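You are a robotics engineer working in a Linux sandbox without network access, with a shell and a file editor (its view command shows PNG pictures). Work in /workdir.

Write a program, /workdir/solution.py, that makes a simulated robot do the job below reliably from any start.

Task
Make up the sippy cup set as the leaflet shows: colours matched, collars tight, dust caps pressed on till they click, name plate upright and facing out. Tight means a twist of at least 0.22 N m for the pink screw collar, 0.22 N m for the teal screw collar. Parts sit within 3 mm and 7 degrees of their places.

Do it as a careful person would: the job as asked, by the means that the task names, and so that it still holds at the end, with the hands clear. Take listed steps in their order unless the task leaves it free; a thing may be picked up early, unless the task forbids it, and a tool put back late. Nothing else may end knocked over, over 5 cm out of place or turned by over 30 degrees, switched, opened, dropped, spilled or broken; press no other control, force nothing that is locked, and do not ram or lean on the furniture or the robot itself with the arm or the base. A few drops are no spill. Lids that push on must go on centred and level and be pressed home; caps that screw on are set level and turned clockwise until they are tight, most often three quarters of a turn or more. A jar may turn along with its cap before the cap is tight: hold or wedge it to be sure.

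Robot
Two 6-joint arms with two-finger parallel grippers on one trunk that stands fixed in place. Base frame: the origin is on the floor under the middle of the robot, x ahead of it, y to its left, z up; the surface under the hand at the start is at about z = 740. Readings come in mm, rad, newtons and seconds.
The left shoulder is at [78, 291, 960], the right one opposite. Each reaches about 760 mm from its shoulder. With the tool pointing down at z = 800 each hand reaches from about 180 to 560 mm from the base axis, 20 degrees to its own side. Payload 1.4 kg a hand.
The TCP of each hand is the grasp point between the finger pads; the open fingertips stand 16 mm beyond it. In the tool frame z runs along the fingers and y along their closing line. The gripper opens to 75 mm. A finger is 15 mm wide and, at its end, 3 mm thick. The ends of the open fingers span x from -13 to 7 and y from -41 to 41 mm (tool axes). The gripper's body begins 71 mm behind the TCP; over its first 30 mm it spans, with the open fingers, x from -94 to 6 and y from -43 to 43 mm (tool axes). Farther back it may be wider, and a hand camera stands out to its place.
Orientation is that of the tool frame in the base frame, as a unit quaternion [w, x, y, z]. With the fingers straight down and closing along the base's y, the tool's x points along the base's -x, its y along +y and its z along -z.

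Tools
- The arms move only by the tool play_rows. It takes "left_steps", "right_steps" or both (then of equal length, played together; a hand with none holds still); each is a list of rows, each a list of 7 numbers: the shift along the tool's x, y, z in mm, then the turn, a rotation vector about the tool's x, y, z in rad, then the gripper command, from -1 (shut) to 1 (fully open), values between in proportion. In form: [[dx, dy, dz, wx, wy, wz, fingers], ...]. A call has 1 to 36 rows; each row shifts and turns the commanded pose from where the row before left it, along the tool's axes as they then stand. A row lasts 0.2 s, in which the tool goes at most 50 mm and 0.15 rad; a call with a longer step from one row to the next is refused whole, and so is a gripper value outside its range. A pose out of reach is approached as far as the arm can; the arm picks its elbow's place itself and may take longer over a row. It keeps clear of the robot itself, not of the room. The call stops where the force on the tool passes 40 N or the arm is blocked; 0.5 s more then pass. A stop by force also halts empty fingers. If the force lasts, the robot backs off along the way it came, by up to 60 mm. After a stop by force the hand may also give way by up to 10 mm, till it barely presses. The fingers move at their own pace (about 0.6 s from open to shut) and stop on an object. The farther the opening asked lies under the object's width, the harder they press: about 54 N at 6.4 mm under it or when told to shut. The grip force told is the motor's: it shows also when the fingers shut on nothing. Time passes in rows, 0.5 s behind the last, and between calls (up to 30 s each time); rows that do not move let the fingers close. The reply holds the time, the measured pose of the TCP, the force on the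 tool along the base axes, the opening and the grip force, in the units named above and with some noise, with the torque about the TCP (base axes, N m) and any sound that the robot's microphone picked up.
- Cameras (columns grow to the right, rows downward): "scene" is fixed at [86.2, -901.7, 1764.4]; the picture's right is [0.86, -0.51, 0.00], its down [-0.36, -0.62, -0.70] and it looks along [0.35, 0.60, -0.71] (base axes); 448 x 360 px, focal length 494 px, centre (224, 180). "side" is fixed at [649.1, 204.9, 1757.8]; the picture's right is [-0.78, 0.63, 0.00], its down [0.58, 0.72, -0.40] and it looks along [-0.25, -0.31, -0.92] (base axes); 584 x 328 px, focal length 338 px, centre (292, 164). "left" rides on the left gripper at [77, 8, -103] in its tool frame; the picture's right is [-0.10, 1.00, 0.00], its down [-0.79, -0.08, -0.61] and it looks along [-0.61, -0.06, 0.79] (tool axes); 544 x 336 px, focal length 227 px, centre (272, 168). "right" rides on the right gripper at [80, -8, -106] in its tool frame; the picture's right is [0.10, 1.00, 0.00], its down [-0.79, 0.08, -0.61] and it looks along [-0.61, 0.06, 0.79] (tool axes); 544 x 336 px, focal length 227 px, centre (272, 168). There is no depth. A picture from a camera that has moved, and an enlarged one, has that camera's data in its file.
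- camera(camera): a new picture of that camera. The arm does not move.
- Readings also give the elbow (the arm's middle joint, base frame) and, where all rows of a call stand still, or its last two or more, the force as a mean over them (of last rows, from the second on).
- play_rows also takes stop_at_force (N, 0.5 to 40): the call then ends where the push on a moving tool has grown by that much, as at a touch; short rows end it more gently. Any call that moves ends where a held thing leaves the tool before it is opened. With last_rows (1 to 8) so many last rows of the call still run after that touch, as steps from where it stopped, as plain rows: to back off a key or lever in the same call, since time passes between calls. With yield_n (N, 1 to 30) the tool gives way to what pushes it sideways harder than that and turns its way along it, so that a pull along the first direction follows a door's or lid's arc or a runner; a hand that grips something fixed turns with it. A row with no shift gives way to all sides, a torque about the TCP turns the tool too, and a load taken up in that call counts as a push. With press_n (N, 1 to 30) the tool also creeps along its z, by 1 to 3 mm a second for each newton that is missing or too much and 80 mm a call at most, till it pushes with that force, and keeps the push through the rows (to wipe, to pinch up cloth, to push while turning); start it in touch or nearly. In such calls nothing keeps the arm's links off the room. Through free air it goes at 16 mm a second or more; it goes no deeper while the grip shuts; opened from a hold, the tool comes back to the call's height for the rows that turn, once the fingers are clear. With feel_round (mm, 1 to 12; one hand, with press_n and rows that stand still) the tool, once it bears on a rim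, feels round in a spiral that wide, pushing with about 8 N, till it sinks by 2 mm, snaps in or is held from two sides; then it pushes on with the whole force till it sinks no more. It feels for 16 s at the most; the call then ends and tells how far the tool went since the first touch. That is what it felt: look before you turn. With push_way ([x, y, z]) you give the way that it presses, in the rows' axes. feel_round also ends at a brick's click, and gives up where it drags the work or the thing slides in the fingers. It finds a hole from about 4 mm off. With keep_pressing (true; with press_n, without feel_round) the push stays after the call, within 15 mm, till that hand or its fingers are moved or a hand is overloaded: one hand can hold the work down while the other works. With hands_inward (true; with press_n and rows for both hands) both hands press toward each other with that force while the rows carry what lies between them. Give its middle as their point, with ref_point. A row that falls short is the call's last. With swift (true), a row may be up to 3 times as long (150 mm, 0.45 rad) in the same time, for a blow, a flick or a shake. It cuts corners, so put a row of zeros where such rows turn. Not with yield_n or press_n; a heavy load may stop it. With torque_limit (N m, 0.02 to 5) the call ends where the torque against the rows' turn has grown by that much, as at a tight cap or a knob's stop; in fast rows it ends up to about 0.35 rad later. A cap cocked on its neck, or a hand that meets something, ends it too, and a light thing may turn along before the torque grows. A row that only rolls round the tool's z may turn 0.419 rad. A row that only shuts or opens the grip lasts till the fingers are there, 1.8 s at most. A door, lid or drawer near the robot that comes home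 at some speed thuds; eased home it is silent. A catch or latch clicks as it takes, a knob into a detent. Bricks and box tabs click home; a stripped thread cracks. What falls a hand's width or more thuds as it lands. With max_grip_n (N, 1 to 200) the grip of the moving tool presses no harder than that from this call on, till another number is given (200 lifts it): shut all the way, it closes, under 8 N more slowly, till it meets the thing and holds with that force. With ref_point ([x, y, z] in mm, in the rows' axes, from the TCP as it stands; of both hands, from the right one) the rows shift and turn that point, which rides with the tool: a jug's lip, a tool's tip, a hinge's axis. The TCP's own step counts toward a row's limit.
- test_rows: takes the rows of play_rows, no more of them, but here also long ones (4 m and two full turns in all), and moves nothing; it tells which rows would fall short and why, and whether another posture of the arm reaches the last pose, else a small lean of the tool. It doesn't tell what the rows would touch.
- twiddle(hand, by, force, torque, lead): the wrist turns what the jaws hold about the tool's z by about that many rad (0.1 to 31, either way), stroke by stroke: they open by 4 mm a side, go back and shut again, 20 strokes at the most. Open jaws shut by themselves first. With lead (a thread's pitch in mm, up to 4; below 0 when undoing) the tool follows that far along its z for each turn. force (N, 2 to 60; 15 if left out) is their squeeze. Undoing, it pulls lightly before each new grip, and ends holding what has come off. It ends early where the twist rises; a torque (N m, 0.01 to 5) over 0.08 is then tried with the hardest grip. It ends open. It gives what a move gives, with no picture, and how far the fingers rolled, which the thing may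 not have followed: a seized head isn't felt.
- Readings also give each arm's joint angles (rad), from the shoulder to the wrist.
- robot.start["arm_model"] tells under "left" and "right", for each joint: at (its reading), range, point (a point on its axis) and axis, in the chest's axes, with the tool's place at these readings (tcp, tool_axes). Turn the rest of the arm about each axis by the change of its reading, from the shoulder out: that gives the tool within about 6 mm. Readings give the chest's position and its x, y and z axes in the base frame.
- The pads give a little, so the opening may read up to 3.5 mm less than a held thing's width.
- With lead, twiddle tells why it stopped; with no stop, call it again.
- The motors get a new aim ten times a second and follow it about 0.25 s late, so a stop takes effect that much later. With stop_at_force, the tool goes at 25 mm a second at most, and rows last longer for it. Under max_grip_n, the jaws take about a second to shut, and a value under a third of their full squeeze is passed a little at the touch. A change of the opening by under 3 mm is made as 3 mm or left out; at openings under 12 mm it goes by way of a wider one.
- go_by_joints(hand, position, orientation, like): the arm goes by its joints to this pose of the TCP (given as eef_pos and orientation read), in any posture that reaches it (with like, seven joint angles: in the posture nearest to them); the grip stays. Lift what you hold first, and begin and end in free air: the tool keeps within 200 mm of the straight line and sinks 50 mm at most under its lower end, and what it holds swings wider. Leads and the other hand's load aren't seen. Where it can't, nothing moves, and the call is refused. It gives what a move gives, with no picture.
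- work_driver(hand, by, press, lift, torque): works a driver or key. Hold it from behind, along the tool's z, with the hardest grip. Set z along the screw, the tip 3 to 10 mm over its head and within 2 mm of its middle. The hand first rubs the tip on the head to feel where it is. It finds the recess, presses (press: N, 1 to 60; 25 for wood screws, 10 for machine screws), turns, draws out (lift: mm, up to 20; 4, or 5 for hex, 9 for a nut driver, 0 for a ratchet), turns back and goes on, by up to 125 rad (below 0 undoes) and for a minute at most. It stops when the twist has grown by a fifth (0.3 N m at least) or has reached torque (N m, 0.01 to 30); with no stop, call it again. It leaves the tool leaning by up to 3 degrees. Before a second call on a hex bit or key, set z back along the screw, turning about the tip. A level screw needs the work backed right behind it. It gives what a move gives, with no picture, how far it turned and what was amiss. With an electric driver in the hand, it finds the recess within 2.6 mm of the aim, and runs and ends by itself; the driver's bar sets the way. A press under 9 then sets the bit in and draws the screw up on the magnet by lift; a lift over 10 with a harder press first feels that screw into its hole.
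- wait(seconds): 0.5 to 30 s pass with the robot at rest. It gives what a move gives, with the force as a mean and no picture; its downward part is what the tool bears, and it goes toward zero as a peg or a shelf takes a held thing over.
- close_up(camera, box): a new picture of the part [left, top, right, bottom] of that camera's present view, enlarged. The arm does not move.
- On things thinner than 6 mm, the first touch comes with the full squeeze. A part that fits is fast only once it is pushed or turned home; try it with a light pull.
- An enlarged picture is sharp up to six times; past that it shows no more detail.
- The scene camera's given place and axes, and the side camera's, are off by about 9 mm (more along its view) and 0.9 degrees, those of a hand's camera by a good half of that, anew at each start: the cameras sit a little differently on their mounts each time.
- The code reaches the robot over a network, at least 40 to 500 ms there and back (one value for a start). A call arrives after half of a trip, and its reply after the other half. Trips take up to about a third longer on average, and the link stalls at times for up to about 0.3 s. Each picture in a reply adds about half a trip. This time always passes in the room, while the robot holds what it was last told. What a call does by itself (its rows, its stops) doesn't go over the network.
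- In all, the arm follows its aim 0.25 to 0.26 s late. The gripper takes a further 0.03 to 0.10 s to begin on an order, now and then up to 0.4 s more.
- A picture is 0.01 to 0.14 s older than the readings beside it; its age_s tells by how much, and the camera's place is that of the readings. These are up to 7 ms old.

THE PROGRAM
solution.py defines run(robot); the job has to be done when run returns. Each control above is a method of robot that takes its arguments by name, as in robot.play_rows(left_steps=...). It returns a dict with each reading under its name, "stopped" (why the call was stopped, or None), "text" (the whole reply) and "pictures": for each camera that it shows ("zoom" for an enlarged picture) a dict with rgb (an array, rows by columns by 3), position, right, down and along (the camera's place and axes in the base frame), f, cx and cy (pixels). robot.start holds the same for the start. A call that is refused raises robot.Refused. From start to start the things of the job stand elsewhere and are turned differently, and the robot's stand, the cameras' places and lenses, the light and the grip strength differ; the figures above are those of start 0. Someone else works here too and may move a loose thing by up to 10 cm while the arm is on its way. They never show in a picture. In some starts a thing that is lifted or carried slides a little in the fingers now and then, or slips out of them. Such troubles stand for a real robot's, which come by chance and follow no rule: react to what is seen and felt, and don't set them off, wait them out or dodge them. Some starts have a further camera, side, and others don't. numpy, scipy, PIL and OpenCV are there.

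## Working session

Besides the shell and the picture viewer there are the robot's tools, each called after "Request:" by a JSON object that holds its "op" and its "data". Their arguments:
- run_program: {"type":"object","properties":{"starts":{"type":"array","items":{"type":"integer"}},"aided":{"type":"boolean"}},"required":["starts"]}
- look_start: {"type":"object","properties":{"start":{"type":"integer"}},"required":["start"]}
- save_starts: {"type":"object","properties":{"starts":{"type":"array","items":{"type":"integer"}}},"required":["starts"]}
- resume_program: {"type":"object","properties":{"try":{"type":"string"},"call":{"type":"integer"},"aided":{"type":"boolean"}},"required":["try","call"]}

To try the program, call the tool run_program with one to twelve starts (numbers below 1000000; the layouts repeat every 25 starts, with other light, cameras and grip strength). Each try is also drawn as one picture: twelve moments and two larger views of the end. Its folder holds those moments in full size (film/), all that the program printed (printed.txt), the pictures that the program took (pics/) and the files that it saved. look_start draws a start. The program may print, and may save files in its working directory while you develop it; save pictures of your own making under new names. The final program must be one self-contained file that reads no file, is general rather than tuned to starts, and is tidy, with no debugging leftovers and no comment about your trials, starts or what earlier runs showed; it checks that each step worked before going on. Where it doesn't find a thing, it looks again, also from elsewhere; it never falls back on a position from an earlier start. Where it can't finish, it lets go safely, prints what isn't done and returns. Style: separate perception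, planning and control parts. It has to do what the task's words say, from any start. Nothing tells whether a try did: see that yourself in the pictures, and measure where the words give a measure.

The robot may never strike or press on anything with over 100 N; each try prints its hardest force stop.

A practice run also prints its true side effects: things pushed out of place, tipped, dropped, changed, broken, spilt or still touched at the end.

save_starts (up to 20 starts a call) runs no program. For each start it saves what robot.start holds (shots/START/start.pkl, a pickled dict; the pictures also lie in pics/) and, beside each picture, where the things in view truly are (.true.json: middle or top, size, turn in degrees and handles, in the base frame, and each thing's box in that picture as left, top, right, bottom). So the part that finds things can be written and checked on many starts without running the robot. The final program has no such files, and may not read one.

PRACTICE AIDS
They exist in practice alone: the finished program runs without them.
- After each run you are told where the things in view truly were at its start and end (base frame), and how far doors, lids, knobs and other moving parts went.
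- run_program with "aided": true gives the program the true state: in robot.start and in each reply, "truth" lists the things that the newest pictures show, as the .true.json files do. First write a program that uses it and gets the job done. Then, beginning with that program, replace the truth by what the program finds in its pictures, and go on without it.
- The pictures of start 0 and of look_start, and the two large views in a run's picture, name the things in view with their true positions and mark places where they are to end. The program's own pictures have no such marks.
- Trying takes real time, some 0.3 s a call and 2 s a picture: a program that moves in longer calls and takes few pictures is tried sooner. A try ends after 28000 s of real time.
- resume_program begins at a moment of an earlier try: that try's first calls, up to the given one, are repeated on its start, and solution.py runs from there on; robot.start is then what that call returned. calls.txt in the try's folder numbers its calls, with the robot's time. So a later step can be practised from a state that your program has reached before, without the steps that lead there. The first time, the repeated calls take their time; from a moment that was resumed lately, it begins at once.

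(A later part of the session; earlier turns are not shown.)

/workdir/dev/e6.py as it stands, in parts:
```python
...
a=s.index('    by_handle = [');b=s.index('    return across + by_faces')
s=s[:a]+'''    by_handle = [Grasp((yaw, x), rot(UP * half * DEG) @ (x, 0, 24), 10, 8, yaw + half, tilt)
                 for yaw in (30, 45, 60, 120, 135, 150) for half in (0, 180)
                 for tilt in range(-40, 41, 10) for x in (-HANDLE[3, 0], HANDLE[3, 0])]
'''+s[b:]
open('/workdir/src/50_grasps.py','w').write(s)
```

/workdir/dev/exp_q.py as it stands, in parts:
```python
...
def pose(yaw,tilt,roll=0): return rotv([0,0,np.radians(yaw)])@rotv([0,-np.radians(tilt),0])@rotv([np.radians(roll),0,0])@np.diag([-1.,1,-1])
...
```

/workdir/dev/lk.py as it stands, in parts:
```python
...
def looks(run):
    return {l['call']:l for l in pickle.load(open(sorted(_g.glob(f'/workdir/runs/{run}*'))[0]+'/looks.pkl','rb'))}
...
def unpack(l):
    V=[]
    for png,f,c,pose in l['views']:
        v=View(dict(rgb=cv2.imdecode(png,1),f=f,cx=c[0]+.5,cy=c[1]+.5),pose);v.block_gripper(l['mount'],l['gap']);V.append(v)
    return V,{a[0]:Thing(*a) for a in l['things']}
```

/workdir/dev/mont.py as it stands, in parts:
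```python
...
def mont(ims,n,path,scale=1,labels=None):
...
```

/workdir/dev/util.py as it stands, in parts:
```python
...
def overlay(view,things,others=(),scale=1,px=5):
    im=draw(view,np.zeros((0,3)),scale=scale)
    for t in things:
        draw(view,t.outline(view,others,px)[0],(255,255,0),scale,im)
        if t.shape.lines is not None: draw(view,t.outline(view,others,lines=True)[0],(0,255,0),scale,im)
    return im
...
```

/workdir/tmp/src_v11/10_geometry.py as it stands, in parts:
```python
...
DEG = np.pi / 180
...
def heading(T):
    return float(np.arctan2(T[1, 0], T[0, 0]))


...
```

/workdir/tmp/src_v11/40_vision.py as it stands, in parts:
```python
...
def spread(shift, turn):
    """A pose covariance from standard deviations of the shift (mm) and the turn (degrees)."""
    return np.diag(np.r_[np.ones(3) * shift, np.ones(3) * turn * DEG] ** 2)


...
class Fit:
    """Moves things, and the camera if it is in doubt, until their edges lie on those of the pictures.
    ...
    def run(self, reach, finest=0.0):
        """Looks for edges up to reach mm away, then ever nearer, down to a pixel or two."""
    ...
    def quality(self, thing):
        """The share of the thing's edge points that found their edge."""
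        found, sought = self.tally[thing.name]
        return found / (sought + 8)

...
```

```bash
cd /workdir; cat src/44_calibration.py; cat dev/t_v11.py; ls runs/038_start214/dbg | head -40; cat dev/x_dbg.py
```

```text
# ======================================================================
# Perception: where a hand truly is, given what its motors read.
# ======================================================================

class Calibration:
    """Learns the gap between an arm's readings and the truth from located pictures.

    The gap is a sum of geometric faults (joint offsets, link lengths, the seats of the arm and of
    the camera) and of a rest that is alike only in like postures.
    """

    MEMORY = 70
    REST = spread(1.3, 0.25)
    NOISE = spread(0.3, 0.07)

    def __init__(self, linkage, told_mount):
        self.linkage, self.told_mount, self.mount = linkage, told_mount, told_mount
        self.sights, self.solver, self.true_linkage = [], None, copy.copy(linkage)

    @property
    def is_learned(self):
        return len(self.sights) > 8

    def faults(self, reading):
        """The posture, the camera as read, and the camera's step for one standard deviation of each fault."""
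        q = self.linkage.inverse(reading[None])
        camera = reading @ self.told_mount
        links = [T[0] for T in self.linkage.links(q)]

        def shift(way, size):
            return np.r_[way, 0, 0, 0] * size

        def turn(axis, point, degrees):
            return np.r_[np.cross(axis, camera[:3, 3] - point), axis] * degrees * DEG

        faults = [shift(way, size) for way, size in zip(np.eye(3), (15, 15, 4))]
        faults += [turn(way, self.linkage.base, 1.5) for way in np.eye(3)]
        faults += [f for way in camera[:3, :3].T for f in (shift(way, 6), turn(way, camera[:3, 3], 0.7))]
        for T, axis, point, angle in zip(links, self.linkage.axes, self.linkage.points, q[0] - self.linkage.rest):
            hinge = turn(T[:3, :3] @ axis, apply(T, point), 1)
            faults += [2 * hinge, 0.8 * angle * hinge]
            faults += [f for way in T[:3, :3].T for f in (shift(way, 1.5), turn(way, apply(T, point), 0.3))]
        return q[0], camera, np.array(faults).T

    def kinship(self, q, faults, other_q, other_faults):
        apart = np.sum((q - other_q) ** 2)
        return faults @ other_faults.T + self.REST * (0.7 * np.exp(-apart / 0.3) + 0.3 * np.exp(-apart / 0.02))

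    def learn(self, reading, camera, doubt):
        q, told, faults = self.faults(reading)
        self.sights.append((q, faults, difference(camera, told), 4 * doubt + self.NOISE))
        if len(self.sights) > self.MEMORY:
            del self.sights[self.MEMORY // 4]
        K = np.block([[self.kinship(*a[:2], *b[:2]) + a[3] * (a is b) for b in self.sights] for a in self.sights])
        self.solver = linalg.cho_factor(K)
        self.weights = linalg.cho_solve(self.solver, np.concatenate([s[2] for s in self.sights]))
        self.fit_offsets()

    def fit_offsets(self):
        """Sums the gap up in two offsets of the linkage, which is near enough for planning."""
        readings = self.linkage.forward(np.array([sight[0] for sight in self.sights]))
        tools = [nudged(T @ self.told_mount, sight[2]) @ inv(self.mount) for T, sight in zip(readings, self.sights)]
        weights = np.repeat([1.0, 150.0], 3)
        slopes = [weights[:, None] * np.c_[lever(T[:3, 3]), linalg.block_diag(T[:3, :3], T[:3, :3])] for T in tools]
        gaps = [weights * difference(reading, tool) for reading, tool in zip(readings, tools)]
        slopes, gaps = np.vstack([*slopes, 0.15 * np.diag(np.tile(weights, 2))]), np.concatenate([*gaps, np.zeros(12)])
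        steps = np.linalg.lstsq(slopes, gaps, rcond=None)[0].reshape(2, 6)
        self.true_linkage.base_offset, self.true_linkage.tool_offset = (nudged(np.eye(4), step) for step in steps)

    def camera(self, reading):
        """The camera's true pose at a reading, and its doubt."""
        q, told, faults = self.faults(reading)
        doubt = self.kinship(q, faults, q, faults) + self.NOISE
        if not self.sights:
            return told, doubt
        kin = np.hstack([self.kinship(q, faults, *s[:2]) for s in self.sights])
        return nudged(told, kin @ self.weights), doubt - kin @ linalg.cho_solve(self.solver, kin.T)

    def tool(self, reading):
        return self.camera(reading)[0] @ inv(self.mount)

    def reading(self, tool):
        """What the motors read when the tool is truly at this pose."""
        reading = tool
        for _ in range(4):
            reading = tool @ inv(self.tool(reading)) @ reading
        return reading

    def fit_mount(self, views):
        """Finds the camera's true seat on the hand from the open fingers in its pictures."""
        views = [copy.copy(v) for v in views]
        fingers = Thing("fingers", "fingers", np.eye(4))
        for view in views:
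            view.pose, view.mount, view.blocked = self.told_mount, None, np.zeros_like(view.blocked)
        P, T = fingers.outline(views[0])
        shifts = np.array(list(itertools.product(np.arange(-18, 19, 1.5), repeat=3)))
        uv = views[0].project(P - shifts[:, None])[0]
        light = cv2.GaussianBlur(np.percentile([np.log(v.rgb.mean(-1) + 15) for v in views], 75, axis=0), (0, 0), 1.2)
        slope = views[0].sample(np.dstack([cv2.Sobel(light, -1, 1, 0), cv2.Sobel(light, -1, 0, 1)]) / 8, uv)
        normal = views[0].across(P, T)[1]
        scores = np.sum(np.abs(np.sum(slope * normal, -1)) / (np.linalg.norm(slope, axis=-1) + 0.08), axis=1)
        for view in views:
            view.pose = shifted(self.told_mount, shifts[np.argmax(scores - np.sum(shifts ** 2, 1) / 100)])
        Fit(views, [fingers], (), spread(6, 0.5) / len(views), {"camera": self.told_mount}).run(2.5)
        self.mount = views[0].pose


def locate_camera(view, board, others, doubt):
    """Fits a view's camera to the board, from several guesses if it is in much doubt. Gives the best fit."""
    prior = view.pose
    offset = lever(view.on_level(view.centre * [1, 0.5], BOARD_Z) - view.eye)
    blur = np.sqrt(np.trace((offset @ doubt @ offset.T)[:3, :3]))
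    guesses = [prior]
    P, T = board.outline(view, others, 12)
    if blur > 5 and len(P):
        steps = draws(doubt, 2500)
        scores = edge_scores(view, P, T, stepped(P, -steps, view.eye), 3.0)
        guesses += [nudged(prior, steps[i]) for i in np.argsort(-scores)[:8]]
    fits = []
    for guess in guesses:
        view.pose = guess
        fit = Fit([view], [board], others, doubt, {"camera": prior}).run(np.clip(1.5 * blur, 4, 14))
        fits.append((fit, view.pose))
    fit, view.pose = max(fits, key=lambda entry: entry[0].support - entry[0].strain)
    return fit


def lock_on(calibration, views, readings, board):
    """Locates an arm's first views and learns from them.

    A single view can fit the board wrongly and mislead the rest. So several take turns at being the
    first, each view is located again from what the others tell, and the best outcome is kept.
    """
    def located(first):
        found, scores = {}, {}
        for k in 2 * sorted(range(len(views)), key=lambda k: k != first):
            trial = Calibration(calibration.linkage, calibration.told_mount)
            for other in found.keys() - {k}:
                trial.learn(readings[other], *found[other])
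            views[k].pose, doubt = trial.camera(readings[k])
            fit = locate_camera(views[k], board, [], doubt)
            found[k], scores[k] = (views[k].pose, fit.doubt()), fit.support - fit.strain
        return sum(scores.values()), found

    for k, (pose, doubt) in max(map(located, range(3)), key=lambda outcome: outcome[0])[1].items():
        views[k].pose = pose
        calibration.learn(readings[k], pose, doubt)


def board_slide(view, prior, board, others, doubt, fit):
    """The level motion that the board has made, if that explains a poor fit of it; otherwise None."""
    if fit.quality(board) > PLAIN_FIT:
        return None
    view, offset = copy.copy(view), lever(view.eye - board.middle)
    view.pose = prior
    loose = locate_camera(view, board, others, doubt + offset @ spread((7, 7, 0), (0, 0, 1)) @ offset.T)
    if loose.quality(board) < PLAIN_FIT or loose.support < 1.3 * fit.support + 5:
        return None
    spot = view.on_level(view.centre, BOARD_Z)
    motion = prior @ inv(view.pose)
    return shifted(turned(np.eye(4), UP * heading(motion), spot), (apply(motion, spot) - spot) * [1, 1, 0])


def guess_board(views):
    """The board's rough pose: where the table looks black from most views."""
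    xs, ys = np.arange(150, 760, 5.0), np.arange(-800, 800, 5.0)
    P = np.stack(np.meshgrid(xs, ys, [BOARD_Z], indexing="ij"), -1)[:, :, 0]
    black, seen = np.zeros(P.shape[:2]), np.full(P.shape[:2], 0.5)
    for view in views:
        uv, shown = view.project(P)[0], view.shows(P)
        coloured = sum(view.tint(c) for c in ("wood", "pink", "teal", "pale pink", "pale teal"))
        black += shown * view.sample(2 * view.tint("black") - 1 + np.minimum(coloured, 1), uv)
        seen += shown
    best = None
    for yaw in np.radians(np.arange(-135, -44, 1.5)):
        outline = np.zeros((161, 161), np.float32)
        corners = np.array([(-1, -1, 0), (1, -1, 0), (1, 1, 0), (-1, 1, 0)]) * BOARD_SIZE / 2 @ rot(UP * yaw).T
        cv2.fillConvexPoly(outline, np.round((corners[:, 1::-1] / 5 + 80) * 16).astype(np.int32), 1, shift=4)
        votes = cv2.filter2D((black / seen).astype(np.float32), -1, outline, borderType=cv2.BORDER_CONSTANT)
        if best is None or votes.max() > best[0]:
            best = votes.max(), P[np.unravel_index(votes.argmax(), votes.shape)], yaw
    return level_frame(*best[1], best[2])
from util import *
d='/workdir/runs/'+sys.argv[1];ims=[cv2.imread(f'{d}/dbg/{int(c):04d}.jpg')[:,:,::-1] for c in sys.argv[2:]]
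mont(ims,3,'/workdir/tmp/a.png',1,sys.argv[2:])
0030.jpg
0037.jpg
0043.jpg
0047.jpg
0055.jpg
0061.jpg
0069.jpg
0074.jpg
0103.jpg
0131.jpg
0135.jpg
0141.jpg
0146.jpg
0150.jpg
0153.jpg
0161.jpg
0166.jpg
0171.jpg
0200.jpg
0229.jpg
0258.jpg
0288.jpg
0317.jpg
0321.jpg
0326.jpg
0333.jpg
0338.jpg
0342.jpg
0347.jpg
0351.jpg
0358.jpg
0366.jpg
0379.jpg
0385.jpg
0389.jpg
0394.jpg
0401.jpg
0405.jpg
0412.jpg
0419.jpg
import pickle,time,traceback,os,sys
np.set_printoptions(precision=1,suppress=True,linewidth=200,legacy="1.25")
LOGF=open('log.txt','w');PICS=[];CALLS=[0];TRUTH={};Q={}
def log(*a): print('[%d]'%CALLS[0],*a,file=LOGF,flush=True)
class Spy:
    def __init__(s,r): s.r=r;s.start=r.start;s.Refused=r.Refused
    def __getattr__(s,n):
        f=getattr(s.r,n)
        def g(**k):
            CALLS[0]+=1;o=f(**k)
            for t in o.get('truth') or []: TRUTH[t['name']+(str(round(t['centre'][1]/60)) if 'spout' in t['name'] or 'block' in t['name'] else '')]=t
            if n not in('camera','close_up'):
                sd='left' if 'left_steps' in k else 'right';Q['clock']=o['clock']
                extra=[l for l in o['text'].split('\n') if l and not l.startswith(('clock','left_','right_','chest','truth','left joints','right joints'))]
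                log('   ',n,sd[0],len(k.get(sd+'_steps',[])),{a:b for a,b in k.items() if 'steps' not in a} or '',np.array(o[sd+'_eef_pos']),'F',np.array(o[sd+'_contact_force']),'M',o[sd+'_moment'],'gap',o[sd+'_finger_gap'],o[sd+'_grip_force'],o['stopped'] or '',' '.join(extra)[:400])
            return o
        return g
def _draw(im,view,P,col):
    for u in view.project(P)[0]:
        if abs(u).max()<5000: cv2.circle(im,(int(u[0]*16),int(u[1]*16)),14,col,-1,cv2.LINE_AA,4)
def snap(view,things,others,label):
    im=np.clip(view.rgb,0,255).astype('u1')
    for t,c in zip(things,((255,255,0),(255,0,0),(0,255,0),(0,255,0))):
        if t: _draw(im,view,t.outline(view,others,9)[0],c)
    cv2.putText(im,'%d %s'%(CALLS[0],label),(4,16),0,.5,(0,255,255),1);os.makedirs('dbg',exist_ok=True);cv2.imwrite('dbg/%04d.jpg'%CALLS[0],im[:,:,::-1])
def D(A,B): return difference(A,B)*[1,1,1,57.3,57.3,57.3]
def pack(v): return (cv2.imencode('.png',np.clip(v.rgb,0,255).astype('u1'))[1],v.f,v.centre,v.pose)
def things_of(sc): return [(t.name,t.kind,t.pose,t.doubt,t.colour) for t in sc.others()]
_track=track
def track(thing,steps,views,*a):
    p=thing.pose;r=_track(thing,steps,views,*a);Q['stand' if len(views)==1 else 'target']=(round(r[0],2),D(thing.pose,p));return r
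_th=track_held
def track_held(*a):
    r=_th(*a);Q['held']=round(r[0],2);return r
_cu=Eye.close_up
def close_up(self,view,P):
    z=_cu(self,view,P);Q['views']=[z,view];return z
Eye.close_up=close_up
_look=Eye.look
def look(self,target=None,held=None,steps=(),spot=None):
    t0=self.tool;p0=target and target.pose;h0=held and held.pose;before=things_of(self.scene)
    for k in('stand','target','held'): Q.pop(k,None)
    ok=_look(self,target,held,steps,spot);views=Q['views'];load=held and held.at(self.tool@held.pose)
    s=Q.get('stand');t=Q.get('target')
    log('look',self.arm.side[0],'' if ok else 'FAIL','dtool',D(self.tool,t0)[:3],*(('|',target.name,t[0],t[1],target.pose[:3,3]) if t else ()),*(('| stand',s[0],s[1][[0,1,5]]) if s else ()),*(('| held',Q['held'],D(held.pose,h0)) if held else ()))
    snap(views[0],[target,load],self.scene.others()+([load] if load else []),'%s %s'%(target and target.name,t and t[0]))
    PICS.append(dict(call=CALLS[0],views=[pack(v) for v in views],mount=self.calibration.mount,gap=self.arm.gap,target=target and target.name,held=held and (held.name,held.kind,held.pose,held.colour,h0,held.doubt),things=things_of(self.scene),before=before,p0=p0))
    return ok
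Eye.look=look
def _wrap(cls,name,fmt):
    f=cls[name] if isinstance(cls,dict) else getattr(cls,name)
    def g(*a,**k):
        log('>',name,fmt(*a))
        try: return f(*a,**k)
        except Mishap as e: log('! ',name,e);raise
    if isinstance(cls,dict): cls[name]=g
    else: setattr(cls,name,g)
_wrap(Hand,'approach',lambda s,t,g:(s.side,t.name,g.family,t.pose[:3,3],round(lean(t.pose)/DEG)))
_wrap(Hand,'line_up',lambda s,a,seat,h,w:(h,w))
_wrap(Hand,'lower',lambda s,a,seat,h,*f:(h,f,'miss',D(shifted(a.pose@seat,UP*h),s.load.pose)))
_wrap(Hand,'set_down',lambda s,a,seat:(a.name,(a.pose@seat)[:3,3]))
_wrap(Hand,'peck',lambda *a:'')
_wrap(Hand,'withdraw',lambda s:s.side if s.grasp else '-')
_wrap(Hand,'travel',lambda s,T,*a:(s.side,T[:3,3]))
_wrap(Job,'survey',lambda s:'')
_wrap(Job,'inspect',lambda s,t,*a:t.name)
_wrap(globals(),'screw',lambda h,c,g,a,t:(c.name,g.family,round(a/DEG),round(t.angle/DEG)))
_wrap(globals(),'swivel',lambda h,c,g,a:(c.name,g.family,round(a/DEG)))
_wrap(globals(),'press_on',lambda h,c,g:(c.name,g.family))
_note=Thread.note
def note(self,step,twist):
    _note(self,step,twist);log('twist',round(self.angle/DEG),'%.2f'%twist,'run %.2f'%np.median(self.running),'snug'*bool(self.snug),'TIGHT'*bool(self.tight))
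Thread.note=note
_sits=sits
def sits(t,p):
    r=_sits(t,p)
    if length((t.pose-p)[:3,3])<40: log('sits',t.name,r,D(t.pose,p))
    return r
_find=Scene.find
def find(self,thing,views):
    was=self.things.get(thing.name);was=was and was.pose;_find(self,thing,views);t=self.things.get(thing.name)
    if was is None or t is None or length((was-t.pose)[:3,3])>3: log('find',thing.name,t and t.pose[:3,3],t and round(lean(t.pose)/DEG),'was',None if was is None else was[:3,3])
Scene.find=find
_mb=Scene.move_board
def move_board(self,m):
    log('MISHAP(no) board slid',D(m@self.things['board'].pose,self.things['board'].pose));_mb(self,m)
Scene.move_board=move_board
_hs=has_strayed
def has_strayed(t,*a):
    r=_hs(t,*a)
    if r: log('MISHAP(no) strayed',t.name)
    return r
_stock=Scene.take_stock
def take_stock(self,views):
    pickle.dump(([(*pack(v),v.mount) for v in views],things_of(self),self.riders,self.clutter.outside),open('survey_%d.pkl'%CALLS[0],'wb'));_stock(self,views)
Scene.take_stock=take_stock
_ach=Job.achieve
def achieve(self,step,*a):
    nm=(step.args[0] if hasattr(step,'args') else step.__name__)+' '+a[0]
    if SKIP:
        if SKIP[0]==nm: SKIP.pop()
        return True
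    log('STEP',nm);r=_ach(self,step,*a);log('DONE' if r else 'FAILED',nm,'clock',Q.get('clock'));save_state(self,nm);return r
Job.achieve=achieve;SKIP=[]
_fh=Job.free_hands
def free_hands(self):
    e=sys.exc_info()[1]
    if e: log('MISHAP',e)
    _fh(self)
Job.free_hands=free_hands
def save_state(job,tag):
    S=dict(things=things_of(job.scene),riders=job.scene.riders,clutter=job.scene.clutter.outside,call=CALLS[0],hands={},tag=tag,rim=True)
    for s,h in job.hands.items():
        c=h.eye.calibration;S['hands'][s]=dict(balance=h.eye.balance,told=c.told_mount,mount=c.mount,sights=c.sights,solver=c.solver,weights=getattr(c,'weights',None),fix=h.eye.fix,aim=h.arm.aim,sag=h.arm.sag,jaws=h.arm.jaws,parked=h.parked)
    pickle.dump(S,open('state_%d.pkl'%CALLS[0],'wb'))
def restore(job,S):
    if not S.get('rim'):
        S['things']=[(a[0],a[1],a[2]@frame(UP*46) if a[1]=='ring' else a[2],*a[3:]) for a in S['things']];S['riders']={n:p@frame(UP*46) if 'ring' in n else p for n,p in S['riders'].items()}
    job.scene.things={a[0]:Thing(*a) for a in S['things']};job.scene.clutter.outside=S['clutter'];job.scene.riders=S['riders'];job.scene.stale=False
    for s,h in job.hands.items():
        d=S['hands'][s];c=h.eye.calibration;h.eye.balance=d['balance'];c.told_mount=d['told'];c.mount=d['mount'];c.sights=d['sights'];c.solver=d['solver'];c.weights=d['weights'];h.eye.fix=d['fix'];h.arm.aim=d['aim'];h.arm.jaws=d['jaws'];h.arm.sag=d['sag'];h.parked=d['parked']
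def load_state(robot,run,call):
    S=pickle.load(open(f'/workdir/runs/{run}/state_{call}.pkl','rb'));now=robot.start;robot.start=st=pickle.load(open(f'/workdir/runs/{run}/start.pkl','rb'));job=Job(robot);robot.start=now
    pickle.dump(st,open('start.pkl','wb'));restore(job,S);CALLS[0]=S['call'];SKIP.append(S['tag']);o=robot.wait(seconds=0.5)
    for h in job.hands.values(): h.arm.note(o)
    return job
_run=run
def main(robot): _run(robot)
def resume(robot,run,call):
    job=load_state(robot,run,call);print(job.make_up());job.clear_off()
def run(robot):
    robot=Spy(robot);t0=time.time()
    if 'arm_model' in robot.start: pickle.dump(robot.start,open('start.pkl','wb'))
    try: main(robot)
    except Exception: log(traceback.format_exc());print(traceback.format_exc()[-600:])
    pickle.dump(PICS,open('looks.pkl','wb'));log('T',time.time()-t0,'cpu',time.process_time())
def tr(n):
    t=TRUTH.get(n);return t and (t['centre'],t['yaw'],t['tilt'])
```

View /workdir/runs/038_start214/film.png

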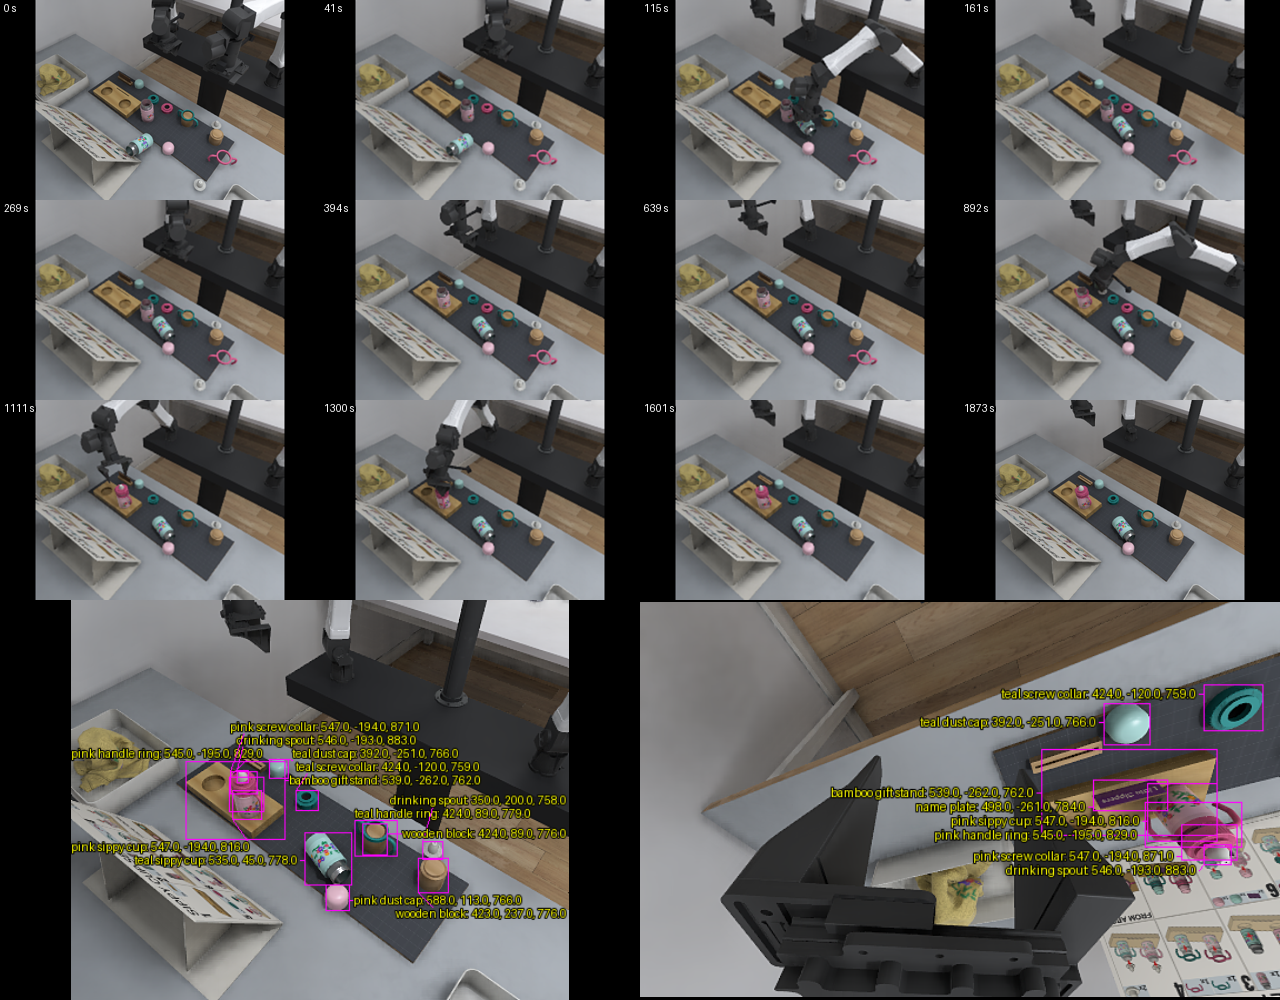

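```bash
cd /workdir; cat src/40_vision.py
```

```text
# ======================================================================
# Perception: pictures, and fitting a shape's edges to them.
# ======================================================================

def ramp(value, low, high):
    return np.clip((value - low) / (high - low), 0, 1)


def white_balance(rgb):
    """Gains that make the commonest pale colour of a picture, which is the table's, a neutral grey."""
    logs = np.log(np.asarray(rgb, float)[::3, ::3, :3].reshape(-1, 3) + 4)
    logs = logs[logs.mean(1) > np.median(logs.mean(1))]
    casts, cast = logs - logs.mean(1, keepdims=True), np.zeros(3)
    for width in (0.15, 0.1, 0.06, 0.04, 0.03):
        weight = np.exp(-np.sum((casts - cast) ** 2, axis=1) / width ** 2) + 1e-9
        cast = weight @ casts / weight.sum()
    return np.exp(-cast)


def likeness(rgb, colour):
    logs = np.log(rgb + 6)
    red, blue, light = logs[..., 0] - logs[..., 1], logs[..., 2] - logs[..., 1], logs.mean(-1)
    if colour in ("black", "white"):
        plain = ramp(np.hypot(red, blue), 0.2, 0.12)
        dark = ramp(np.percentile(light, 85) - light, 0.45, 0.7)
        if colour == "black":
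            return plain * dark
        table = plain * (1 - dark)
        around = cv2.blur(table * light, (61, 61)) / (cv2.blur(table, (61, 61)) + 1e-6)
        return table * ramp(light - around - 2 * blue, 0.06, 0.2)
    if colour == "cream":
        return ramp(red - blue, 0.02, 0.045) * ramp(red - blue, 0.19, 0.14) * ramp(np.abs(red - 0.02), 0.07, 0.05)
    bluish = blue / (np.abs(red) + 0.03)
    rosy = ramp(bluish, -0.45, -0.1) * ramp(bluish, 0.8, 0.65)
    minty = ramp(np.abs(bluish), 0.75, 0.5)
    return ramp(light, 2.9, 3.3) * {
        "pink": ramp(red, 0.42, 0.55) * rosy,
        "pale pink": ramp(red, 0.09, 0.16) * ramp(red, 0.55, 0.42) * rosy,
        "teal": ramp(-red, 0.42, 0.55) * minty,
        "pale teal": ramp(-red, 0.09, 0.16) * ramp(-red, 0.55, 0.42) * minty,
        "purple": ramp(red, 0.12, 0.22) * ramp(bluish, -0.5, -0.2) * ramp(rgb[..., 0], 160, 125),
        "wood": ramp(red, 0.06, 0.12) * ramp(-blue, 0.16, 0.26),
    }[colour]


class View:
    """A picture with the pose of its camera (columns: right, down, along)."""

    def __init__(self, picture, pose=None, balance=1.0):
        self.rgb = (np.asarray(picture["rgb"])[..., :3] * balance).astype(np.float32)
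        self.f = float(picture["f"])
        self.centre = np.array([picture["cx"], picture["cy"]]) - 0.5
        self.size = np.array(self.rgb.shape[1::-1])
        if pose is None:
            axes = np.c_[picture["right"], picture["down"], picture["along"]]
            pose = frame(picture["position"], Rotation.from_matrix(axes).as_matrix())
        self.pose = pose
        self.blocked, self.mount = np.zeros(self.rgb.shape[:2], bool), None
        self.smooth = cv2.GaussianBlur(self.rgb, (0, 0), 0.7)
        self.maps = {}

    @property
    def eye(self):
        return self.pose[:3, 3]

    def project(self, P):
        C = (np.asarray(P, float) - self.eye) @ self.pose[:3, :3]
        depth = np.maximum(C[..., 2:], 1.0)
        return self.centre + self.f * C[..., :2] / depth, depth[..., 0]

    def ray(self, uv):
        xy = (np.asarray(uv, float) - self.centre) / self.f
        return np.concatenate([xy, np.ones_like(xy[..., :1])], -1) @ self.pose[:3, :3].T

    def on_level(self, uv, z):
        ray = self.ray(uv)
        return self.eye + ray * ((z - self.eye[2]) / np.minimum(ray[..., 2:], -1e-3))

    def contains(self, uv, margin=2):
        return np.all((uv >= margin) & (uv <= self.size - 1 - margin), axis=-1)

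    def shows(self, P):
        """Which points are in the picture and not behind the fingers."""
        uv, depth = self.project(P)
        px = np.clip(np.round(uv), 0, self.size - 1).astype(int)
        behind = self.blocked[px[..., 1], px[..., 0]]
        if self.mount is not None:
            behind &= apply(self.mount @ inv(self.pose), P)[..., 0] < FINGER_FRONT
        return self.contains(uv) & (depth > 20) & ~behind

    def sees(self, P, things):
        """Which points are shown and not behind any of these things."""
        seen = self.shows(P)
        for thing in things:
            if seen.any():
                seen[seen] = ~thing.hides(P[seen], self.eye)
        return seen

    def block_gripper(self, mount, gap):
        """Marks the pixels that the gripper covers; mount is the camera's pose in the tool frame."""
        covered = np.zeros(self.rgb.shape[:2], np.uint8)
        for piece in gripper_pieces(gap):
            corners = self.project(apply(self.pose @ inv(mount), piece))[0]
            cv2.fillConvexPoly(covered, cv2.convexHull(np.round(corners).astype(np.int32)), 1)
        self.blocked, self.mount = cv2.dilate(covered, np.ones((5, 5), np.uint8)) > 0, mount

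    def grain(self, blur):
        """The direction of nearby edges at each pixel, as the cosine and sine of twice their normal's angle."""
        if blur not in self.maps:
            gx, gy = (cv2.Sobel(self.smooth, -1, *axis) / 8 for axis in ((1, 0), (0, 1)))
            xx, xy, yy = (np.mean(v, axis=-1) for v in (gx * gx, gx * gy, gy * gy))
            field = np.dstack([xx - yy, 2 * xy]) / (xx + yy + 3.0 ** 2)[..., None]
            self.maps[blur] = cv2.GaussianBlur(field, (0, 0), blur) * np.float32(np.hypot(1, blur / 1.2))
        return self.maps[blur]

    def tint(self, colour):
        """How much each pixel looks like a colour, from 0 to 1."""
        if colour not in self.maps:
            self.maps[colour] = likeness(self.smooth, colour).astype(np.float32)
        return self.maps[colour]

    def sample(self, image, uv):
        flat = uv.reshape(len(uv), -1, 2).astype(np.float32)
        values = cv2.remap(image, flat[..., 0], flat[..., 1], cv2.INTER_LINEAR, borderMode=cv2.BORDER_REPLICATE)
        return values.reshape(uv.shape[:-1] + image.shape[2:])

    def across(self, P, T):
        """Pixels of edge points, their normals there, and the pixels moved along these per mm of each point."""
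        uv, depth = self.project(P)
        tangent = unit(self.project(P + 0.2 * T)[0] - uv)
        normal = np.c_[-tangent[:, 1], tangent[:, 0]]
        inward = -np.einsum("ij,ij->i", normal, uv - self.centre)
        slope = np.c_[self.f * normal, inward] / depth[:, None] @ self.pose[:3, :3].T
        return uv, normal, slope

    def profiles(self, uv, normal, reach, width):
        """Colours along each normal from -reach to reach, averaged along the edge."""
        tangent = np.c_[normal[:, 1], -normal[:, 0]]
        out = np.arange(-reach, reach + 1)[None, :, None, None] * normal[:, None, None]
        side = np.arange(-width, width + 1)[None, None, :, None] * tangent[:, None, None]
        return self.sample(self.smooth, uv[:, None, None] + out + side).mean(2)


class Sighting:
    """Edge points of a shape in one view, each with the likeliest places of a picture edge beside it."""

    PEAKS = 4

    def __init__(self, view, P, T, reach, lines=False):
        self.view, self.lines = view, lines
        self.uv, self.normal, _ = view.across(P, T)
        if lines:
            grey = view.profiles(self.uv, self.normal, reach + 3, 3).mean(-1)
            response = grey[:, 2:-2] - (grey[:, :-4] + grey[:, 4:]) / 2
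            response *= 3 * (np.abs(grey[:, :-4] - grey[:, 4:]) < 8)
        else:
            colours = view.profiles(self.uv, self.normal, reach + 2, 1)
            step = colours[:, 2:] - colours[:, :-2]
            grey = step.mean(-1, keepdims=True)
            response = np.sqrt(grey[..., 0] ** 2 + 4 * np.mean((step - grey) ** 2, axis=-1))
        left, middle, right = response[:, :-2], response[:, 1:-1], response[:, 2:]
        peak = np.where((middle > left) & (middle >= right), middle, 0)
        offset = np.arange(-reach, reach + 1) + (right - left) / (2 * np.maximum(2 * middle - left - right, 1e-6))
        offset = np.clip(offset, -reach - 1, reach + 1)
        peak *= view.contains(self.uv[:, None] + offset[..., None] * self.normal[:, None], 1)
        best = np.argsort(-peak, axis=1)[:, :self.PEAKS]
        self.offsets = np.take_along_axis(offset, best, 1)
        peak = np.maximum(np.take_along_axis(peak, best, 1), 0)
        self.strengths = peak ** 2 / (peak ** 2 + 8.0 ** 2) * np.sqrt(peak / (peak[:, :1] + 1e-6))

    def match(self, P, T, tolerance):
        """For the points as they now lie: miss in pixels, its weight, and its slope."""
        uv, _, slope = self.view.across(P, T)
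        miss = self.offsets - np.einsum("ij,ij->i", uv - self.uv, self.normal)[:, None]
        merit = self.strengths / (1 + (miss / tolerance) ** 2) ** 2
        rows, best = np.arange(len(P)), merit.argmax(1)
        return miss[rows, best], merit[rows, best], slope


class Thing:
    """A thing of some kind at a pose.

    The doubt is the covariance of a step about its pivot, or None where the pose counts as exact.
    """

    def __init__(self, name, kind, pose=None, doubt=None, colour=None):
        self.name, self.kind, self.shape, self.colour = name, kind, SHAPES[kind], colour
        self.pose, self.doubt, self.pivot = pose, doubt, self.shape.middle

    def at(self, pose, doubt=None):
        other = copy.copy(self)
        other.pose, other.doubt = pose, doubt
        return other

    def after(self, step):
        """The pose after a step about the pivot."""
        return nudged(self.hub, step) @ frame(-self.pivot)

    @property
    def hub(self):
        return self.pose @ frame(self.pivot)

    @property
    def middle(self):
        return apply(self.pose, self.shape.middle)

    @property
    def skin(self):
        return apply(self.pose, self.shape.skin)

    def distance(self, P):
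        return self.shape.distance(apply(inv(self.pose), P))

    def hides(self, P, eye):
        back = inv(self.pose)
        return self.shape.hides(apply(back, P), apply(back, eye))

    def pixel_size(self, view):
        """How many mm a pixel of the view covers on this thing."""
        return (self.distance(view.eye[None])[0] + min(self.shape.radius / 2, 40)) / view.f

    def outline(self, view, others=(), pixels=7, lines=False):
        """Points and tangents of the edges (or lines) that the view shows of this thing."""
        spacing = GRID if lines else pixels * self.pixel_size(view)
        P, T = self.shape.lines if lines else self.shape.edges(apply(inv(self.pose), view.eye), spacing)
        P, T = apply(self.pose, P), T @ self.pose[:3, :3].T
        apart = np.linalg.norm(view.project(P + spacing * T)[0] - view.project(P)[0], axis=1)
        share = np.minimum(apart / (0.6 * pixels), 1)
        if lines:
            share *= np.abs(np.sum(view.across(P, T)[2] * np.cross(T, UP), axis=1)) * GRID > pixels
        seen = np.diff(np.floor(np.cumsum(share) + 0.5), prepend=0) > 0
        seen[seen] = view.sees(P[seen], [other for other in others if other.name != self.name])
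        return P[seen], T[seen]


class Group:
    """The shape of things that move as one, in the frame of the first. Rings, which sit loosely, give no edges."""

    lines = None

    def __init__(self, things):
        first = things[0]
        self.members = [thing.at(inv(first.pose) @ thing.pose) for thing in things]
        self.sparse, self.middle, self.radius = first.shape.sparse, first.shape.middle, first.shape.radius

    def distance(self, P):
        return np.min([member.distance(P) for member in self.members], axis=0)

    def hides(self, P, eye):
        return np.any([member.hides(P, eye) for member in self.members], axis=0)

    def edges(self, eye, spacing):
        strokes = []
        for member in self.members:
            if member.kind != "ring":
                P, T = member.shape.edges(apply(inv(member.pose), eye), spacing)
                strokes.append((apply(member.pose, P), T @ member.pose[:3, :3].T))
        P, T = joined(strokes)
        seen = ~self.hides(P, eye)
        return P[seen], T[seen]


def grouped(things):
    """The first of these things, with the shape of them all."""
    whole = copy.copy(things[0])
    if len(things) > 1:
        whole.shape = Group(things)
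    return whole


def spread(shift, turn):
    """A pose covariance from standard deviations of the shift (mm) and the turn (degrees)."""
    return np.diag(np.r_[np.ones(3) * shift, np.ones(3) * turn * DEG] ** 2)


# A fit of the first quality is no chance likeness; one of the second leaves no room for a clearly better one.
BELIEVABLE, PLAIN_FIT = 0.24, 0.55


class Fit:
    """Moves things, and the camera if it is in doubt, until their edges lie on those of the pictures.

    With a camera_doubt, all the views were taken from one place. The priors name where a thing's hub
    or the camera is expected, if not where it starts.
    """

    def __init__(self, views, things, others=(), camera_doubt=None, priors=()):
        self.views, self.things, self.others = views, things, list(others)
        self.loose = [t for t in things if t.doubt is not None]
        self.moves_camera, priors = camera_doubt is not None, dict(priors)
        self.priors = [(priors.get(t.name, t.hub), np.linalg.inv(t.doubt)) for t in self.loose]
        if self.moves_camera:
            self.priors.append((priors.get("camera", views[0].pose), np.linalg.inv(camera_doubt)))

    def poses(self):
        return [t.hub for t in self.loose] + [self.views[0].pose] * self.moves_camera

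    def run(self, reach, finest=0.0):
        """Looks for edges up to reach mm away, then ever nearer, down to a pixel or two."""
        pixel = min(t.pixel_size(v) for t in self.things for v in self.views)
        while True:
            sightings = self.sight(reach)
            for _ in range(4):
                self.step(sightings, reach / 3)
            if reach < max(2.5 * pixel, finest):
                return self
            reach /= 2.2

    def sight(self, reach):
        sightings = []
        for view, thing in itertools.product(self.views, self.things):
            pixel, back = thing.pixel_size(view), inv(thing.pose)
            ruled = thing.shape.lines is not None and reach < GRID / 3
            for lines in (False, True)[:1 + ruled]:
                P, T = thing.outline(view, self.others, lines=lines)
                if len(P):
                    sighting = Sighting(view, P, T, int(np.clip(reach / pixel, 3, 40)), lines)
                    sightings.append((thing, sighting, apply(back, P), T @ back[:3, :3].T, pixel))
        return sightings

    def step(self, sightings, tolerance):
        size = 6 * len(self.priors)
        normal, pull = np.zeros((size, size)), np.zeros(size)
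        self.support, self.tally = 0.0, {t.name: np.zeros(2) for t in self.things}
        for thing, sighting, P, T, pixel in sightings:
            P, T = apply(thing.pose, P), T @ thing.pose[:3, :3].T
            width = max(tolerance / pixel, 0.9)
            miss, merit, slope = sighting.match(P, T, width)
            self.support += merit.sum()
            if not sighting.lines:
                self.tally[thing.name] += merit.sum(), len(merit)
            J = np.zeros((len(P), size))
            if thing.doubt is not None:
                k = 6 * self.loose.index(thing)
                J[:, k:k + 6] = np.c_[slope, np.cross(P - thing.hub[:3, 3], slope)]
            if self.moves_camera:
                J[:, -6:] = -np.c_[slope, np.cross(P - sighting.view.eye, slope)]
            weight = merit / width
            normal += J.T @ (J * weight[:, None])
            pull += J.T @ (weight * miss)
        self.strain = 0.0
        for i, (pose, (prior, firmness)) in enumerate(zip(self.poses(), self.priors)):
            k, back = slice(6 * i, 6 * i + 6), difference(prior, pose)
            normal[k, k] += firmness
            pull[k] += firmness @ back
            self.strain += back @ firmness @ back
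        self.covariance = np.linalg.inv(normal)
        steps = (self.covariance @ pull).reshape(-1, 6)
        for thing, step in zip(self.loose, steps):
            thing.pose = thing.after(step)
        if self.moves_camera:
            pose = nudged(self.views[0].pose, steps[-1])
            for view in self.views:
                view.pose = pose

    def quality(self, thing):
        """The share of the thing's edge points that found their edge."""
        found, sought = self.tally[thing.name]
        return found / (sought + 8)

    def doubt(self, thing=None):
        """What doubt is left about a thing, or else about the camera."""
        k = 6 * (len(self.loose) if thing is None else self.loose.index(thing))
        return self.covariance[k:k + 6, k:k + 6]


def edge_scores(view, P, T, moved, blur):
    """For each set of moved points (n, points, 3), how many of them lie on edges that run their way."""
    normal = view.across(P, T)[1]
    twice = np.c_[normal[:, 0] ** 2 - normal[:, 1] ** 2, 2 * normal[:, 0] * normal[:, 1]]
    uv = view.project(moved)[0]
    return (np.minimum(np.sum(view.sample(view.grain(blur), uv) * twice, -1), 1) * view.contains(uv)).sum(1)


def stepped(P, steps, pivot):
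    """Points after each of many steps about a pivot."""
    return (P - pivot) @ Rotation.from_rotvec(-steps[:, 3:]).as_matrix() + pivot + steps[:, None, :3]


def draws(doubt, count):
    """Steps spread as the doubt says, the first of them none at all."""
    steps = np.random.default_rng(0).multivariate_normal(np.zeros(6), doubt, count, check_valid="ignore")
    steps[0] = 0
    return steps
```

```bash
cd /workdir; cat dev/lk.py dev/rp.py dev/util.py dev/py; cat src/30_models.py
```

```text
from util import *
def looks(run):
    return {l['call']:l for l in pickle.load(open(sorted(_g.glob(f'/workdir/runs/{run}*'))[0]+'/looks.pkl','rb'))}
import glob as _g
def unpack(l):
    V=[]
    for png,f,c,pose in l['views']:
        v=View(dict(rgb=cv2.imdecode(png,1),f=f,cx=c[0]+.5,cy=c[1]+.5),pose);v.block_gripper(l['mount'],l['gap']);V.append(v)
    return V,{a[0]:Thing(*a) for a in l['things']}
from util import *
import glob as G
from PIL import Image
class Fake:
    Refused=RuntimeError
    def __init__(s,d): s.start=pickle.load(open(d+'/start.pkl','rb'))
def pics(d,side,n=6):
    out=[]
    for f in sorted(G.glob(f'{d}/pics/*_{side}.json'),key=lambda s:int(os.path.basename(s).split('_')[0]))[1:n+1]:
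        j=json.load(open(f));j['rgb']=np.array(Image.open(f[:-5]+'.png').convert('RGB'));out.append(j)
    return out
def setup(d):
    job=Job(Fake(d));shots=[]
    for h in job.hands.values():
        P=pics(d,h.side);h.eye.adapt(P)
        shots+=[(h.eye,p,View(p).pose@inv(h.eye.calibration.told_mount)) for p in P]
    job.scene.put(Thing("board","board",guess_board([e.view(p) for e,p,_ in shots])))
    return job,shots
exec(open('/workdir/dev/S.py').read())
from mont import mont
from lib0 import start,truth
def draw(view,P,col=(255,0,0),scale=1,im=None,r=10):
    if im is None: im=cv2.resize(np.clip(view.rgb,0,255).astype('u1'),None,fx=scale,fy=scale,interpolation=cv2.INTER_CUBIC)
    for u in (view.project(P)[0]+.5)*scale-.5:
        if abs(u).max()<5000: cv2.circle(im,(int(u[0]*16),int(u[1]*16)),r,col,-1,cv2.LINE_AA,4)
    return im
def overlay(view,things,others=(),scale=1,px=5):
    im=draw(view,np.zeros((0,3)),scale=scale)
    for t in things:
        draw(view,t.outline(view,others,px)[0],(255,255,0),scale,im)
        if t.shape.lines is not None: draw(view,t.outline(view,others,lines=True)[0],(0,255,0),scale,im)
    return im
def quat(q): return Rotation.from_quat([q[1],q[2],q[3],q[0]]).as_matrix()
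#!/bin/bash
export OMP_NUM_THREADS=1 OPENBLAS_NUM_THREADS=1
cd /workdir/dev; PYTHONPATH=/workdir/dev:$PYTHONPATH python3 "$@"
# ======================================================================
# The things of the job, each in its own frame with z up from its foot.
# ======================================================================

TABLE_Z = 740.0
BOARD_SIZE = (740.0, 220.0, 9.0)
BOARD_Z = TABLE_Z + BOARD_SIZE[2]
GRID = 20.0
HOLDER_AT, HOLDER_SIZE = np.array([270.0, -70.0, 0.0]), np.array([106.0, 22.0, 14.0])
STAND_SIZE = (250.0, 105.0, 26.0)
WELLS = {"pink": (-68.0, 7.0), "teal": (68.0, 7.0)}
WELL_RADIUS, WELL_FLOOR = 29.5, 12.0
SLOT_Y, SLOT_HALF, SLOT_FLOOR = -40.0, (45.5, 1.9), 12.0
SLOT_DEPTH = STAND_SIZE[2] - SLOT_FLOOR
PLATE_SIZE = (90.0, 3.0, 46.0)
CUP_SHOULDER = 86.0
RING_ON_BLOCK = 49.0
# What each part goes on, and how high its foot then sits over the foot of that.
SEATS = {"ring": ("cup", 86.5), "spout": ("cup", 104.3), "collar": ("cup", 105.5), "cap": ("collar", 16.0)}
COLLAR_DOWN, THREAD_PITCH = 100.0, 3.7
CAP_HEIGHT = 34.0
ROUND = ("cup", "spout", "collar", "cap")


def cuboid(size, foot=(0, 0, 0)):
    return Box(foot + np.multiply(size, (-0.5, -0.5, 0)), foot + np.multiply(size, (0.5, 0.5, 1)))


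def stand_marks(spacing):
    top = STAND_SIZE[2]
    x, y = SLOT_HALF
    wells = [circle((wx, wy, top), WELL_RADIUS, spacing) for wx, wy in WELLS.values()]
    sides = [stroke((-x, SLOT_Y + s * y, top), (x, SLOT_Y + s * y, top), spacing) for s in (-1, 1)]
    ends = [stroke((s * x, SLOT_Y - y, top), (s * x, SLOT_Y + y, top), spacing) for s in (-1, 1)]
    return joined(wells + sides + ends)


def grid_lines():
    """The middle of every side of the board's squares."""
    x, y = (int(s / 2 / GRID) * GRID for s in BOARD_SIZE[:2])
    return joined([stroke((-x, v, 0), (x, v, 0), GRID) for v in np.arange(-y, y + 1, GRID)]
                  + [stroke((v, -y, 0), (v, y, 0), GRID) for v in np.arange(-x, x + 1, GRID)])


# The foot of a ring is the underside of its rim, so that its handles hang below that.
HANDLE = np.array([(27, 0, 4), (41, 0, 4), (48.5, 0, 0.5), (52.5, 0, -9), (52.5, 0, -23), (44, 0, -43.5)])

SHAPES = {
    "board": Shape(cuboid(BOARD_SIZE, (0, 0, -BOARD_SIZE[2])), cuboid(HOLDER_SIZE, HOLDER_AT), lines=grid_lines()),
    "stand": Shape(cuboid(STAND_SIZE), marks=[stand_marks]),
    "block": Shape(Lathe([(0, 0), (27, 0), (27, 49), (21, 49), (21, 54), (0, 54)])),
    "cup": Shape(Lathe([(0, 0), (27, 0), (29, 3), (29, 84.8), (28, 86), (22.2, 86), (22.2, 110), (19.5, 110),
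                        (19.5, 80), (0, 80)])),
    "ring": Shape(Lathe([(23.6, 0), (29, 0), (29, 8), (23.6, 8)]), Tube(HANDLE, 4), Tube(HANDLE * [-1, 1, 1], 4)),
    "spout": Shape(Lathe([(0, 0), (17.5, 0), (17.5, 5.7), (22.2, 5.7), (22.2, 8.7), (11.5, 8.7), (11.5, 23.4),
                          (5.6, 34.4), (5.1, 35.7), (0, 35.7)])),
    "collar": Shape(Lathe([(23, 0), (28, 0), (28, 15), (27, 16), (20.4, 16), (20.4, 21), (12.6, 21), (12.6, 13),
                           (23, 13)])),
    "cap": Shape(Lathe([(22, 0), (24, 0), (23.9, 23.3), (22.3, 27.6), (19.5, 30.4), (10, 33.4), (0, 34), (0, 32),
                        (19, 28), (22, 23)])),
    "plate": Shape(cuboid(PLATE_SIZE)),
}
```

```bash
cd /workdir; cat > dev/t_b1.py <<'E'
from lk import *
L=looks(sys.argv[1]);ims=[]
for c in sys.argv[2:]:
    V,T=unpack(L[int(c)]);v=V[1]
    l=L[int(c)]
    ims.append(overlay(v,list(T.values()),list(T.values()),scale=1.5,px=7))
    b=T['board'];f=Fit([v],[b],list(T.values()),spread(.01,.001)).run(2)
    print(c,b.pose[:3,3],heading(b.pose)/DEG,f.quality(b),f.support,f.tally,v.pose[:3,3])
mont(ims,2,'/workdir/tmp/a.png',1,sys.argv[2:])
E
dev/py t_b1.py 038_start214 30 43 47 55 74 103
```

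```text
30 [485. -60. 749.] -93.0 0.7497628542060958 59.98363708649398 {'board': array([42.74, 49.  ])} [481.36 113.26 889.47]
43 [485. -60. 749.] -93.0 0.811155862985324 67.12617742859001 {'board': array([52.73, 57.  ])} [514.52  71.91 841.39]
47 [485. -60. 749.] -93.0 0.1352736769883712 24.518589919158245 {'board': array([ 6.49, 40.  ])} [437.07 -75.29 889.44]
55 [485. -60. 749.] -93.0 0.036148866581800415 18.414203689782273 {'board': array([ 1.45, 32.  ])} [444.6  -73.52 886.51]
74 [463.04 -69.62 749.  ] -93.28399705105109 0.7771876894305473 106.31452335283036 {'board': array([54.4, 62. ])} [412.01 -80.14 948.96]
103 [466.92 -65.04 749.  ] -93.289291534791 0.635609209664237 85.85226566252643 {'board': array([27.33, 35.  ])} [503.82  83.94 980.89]
```

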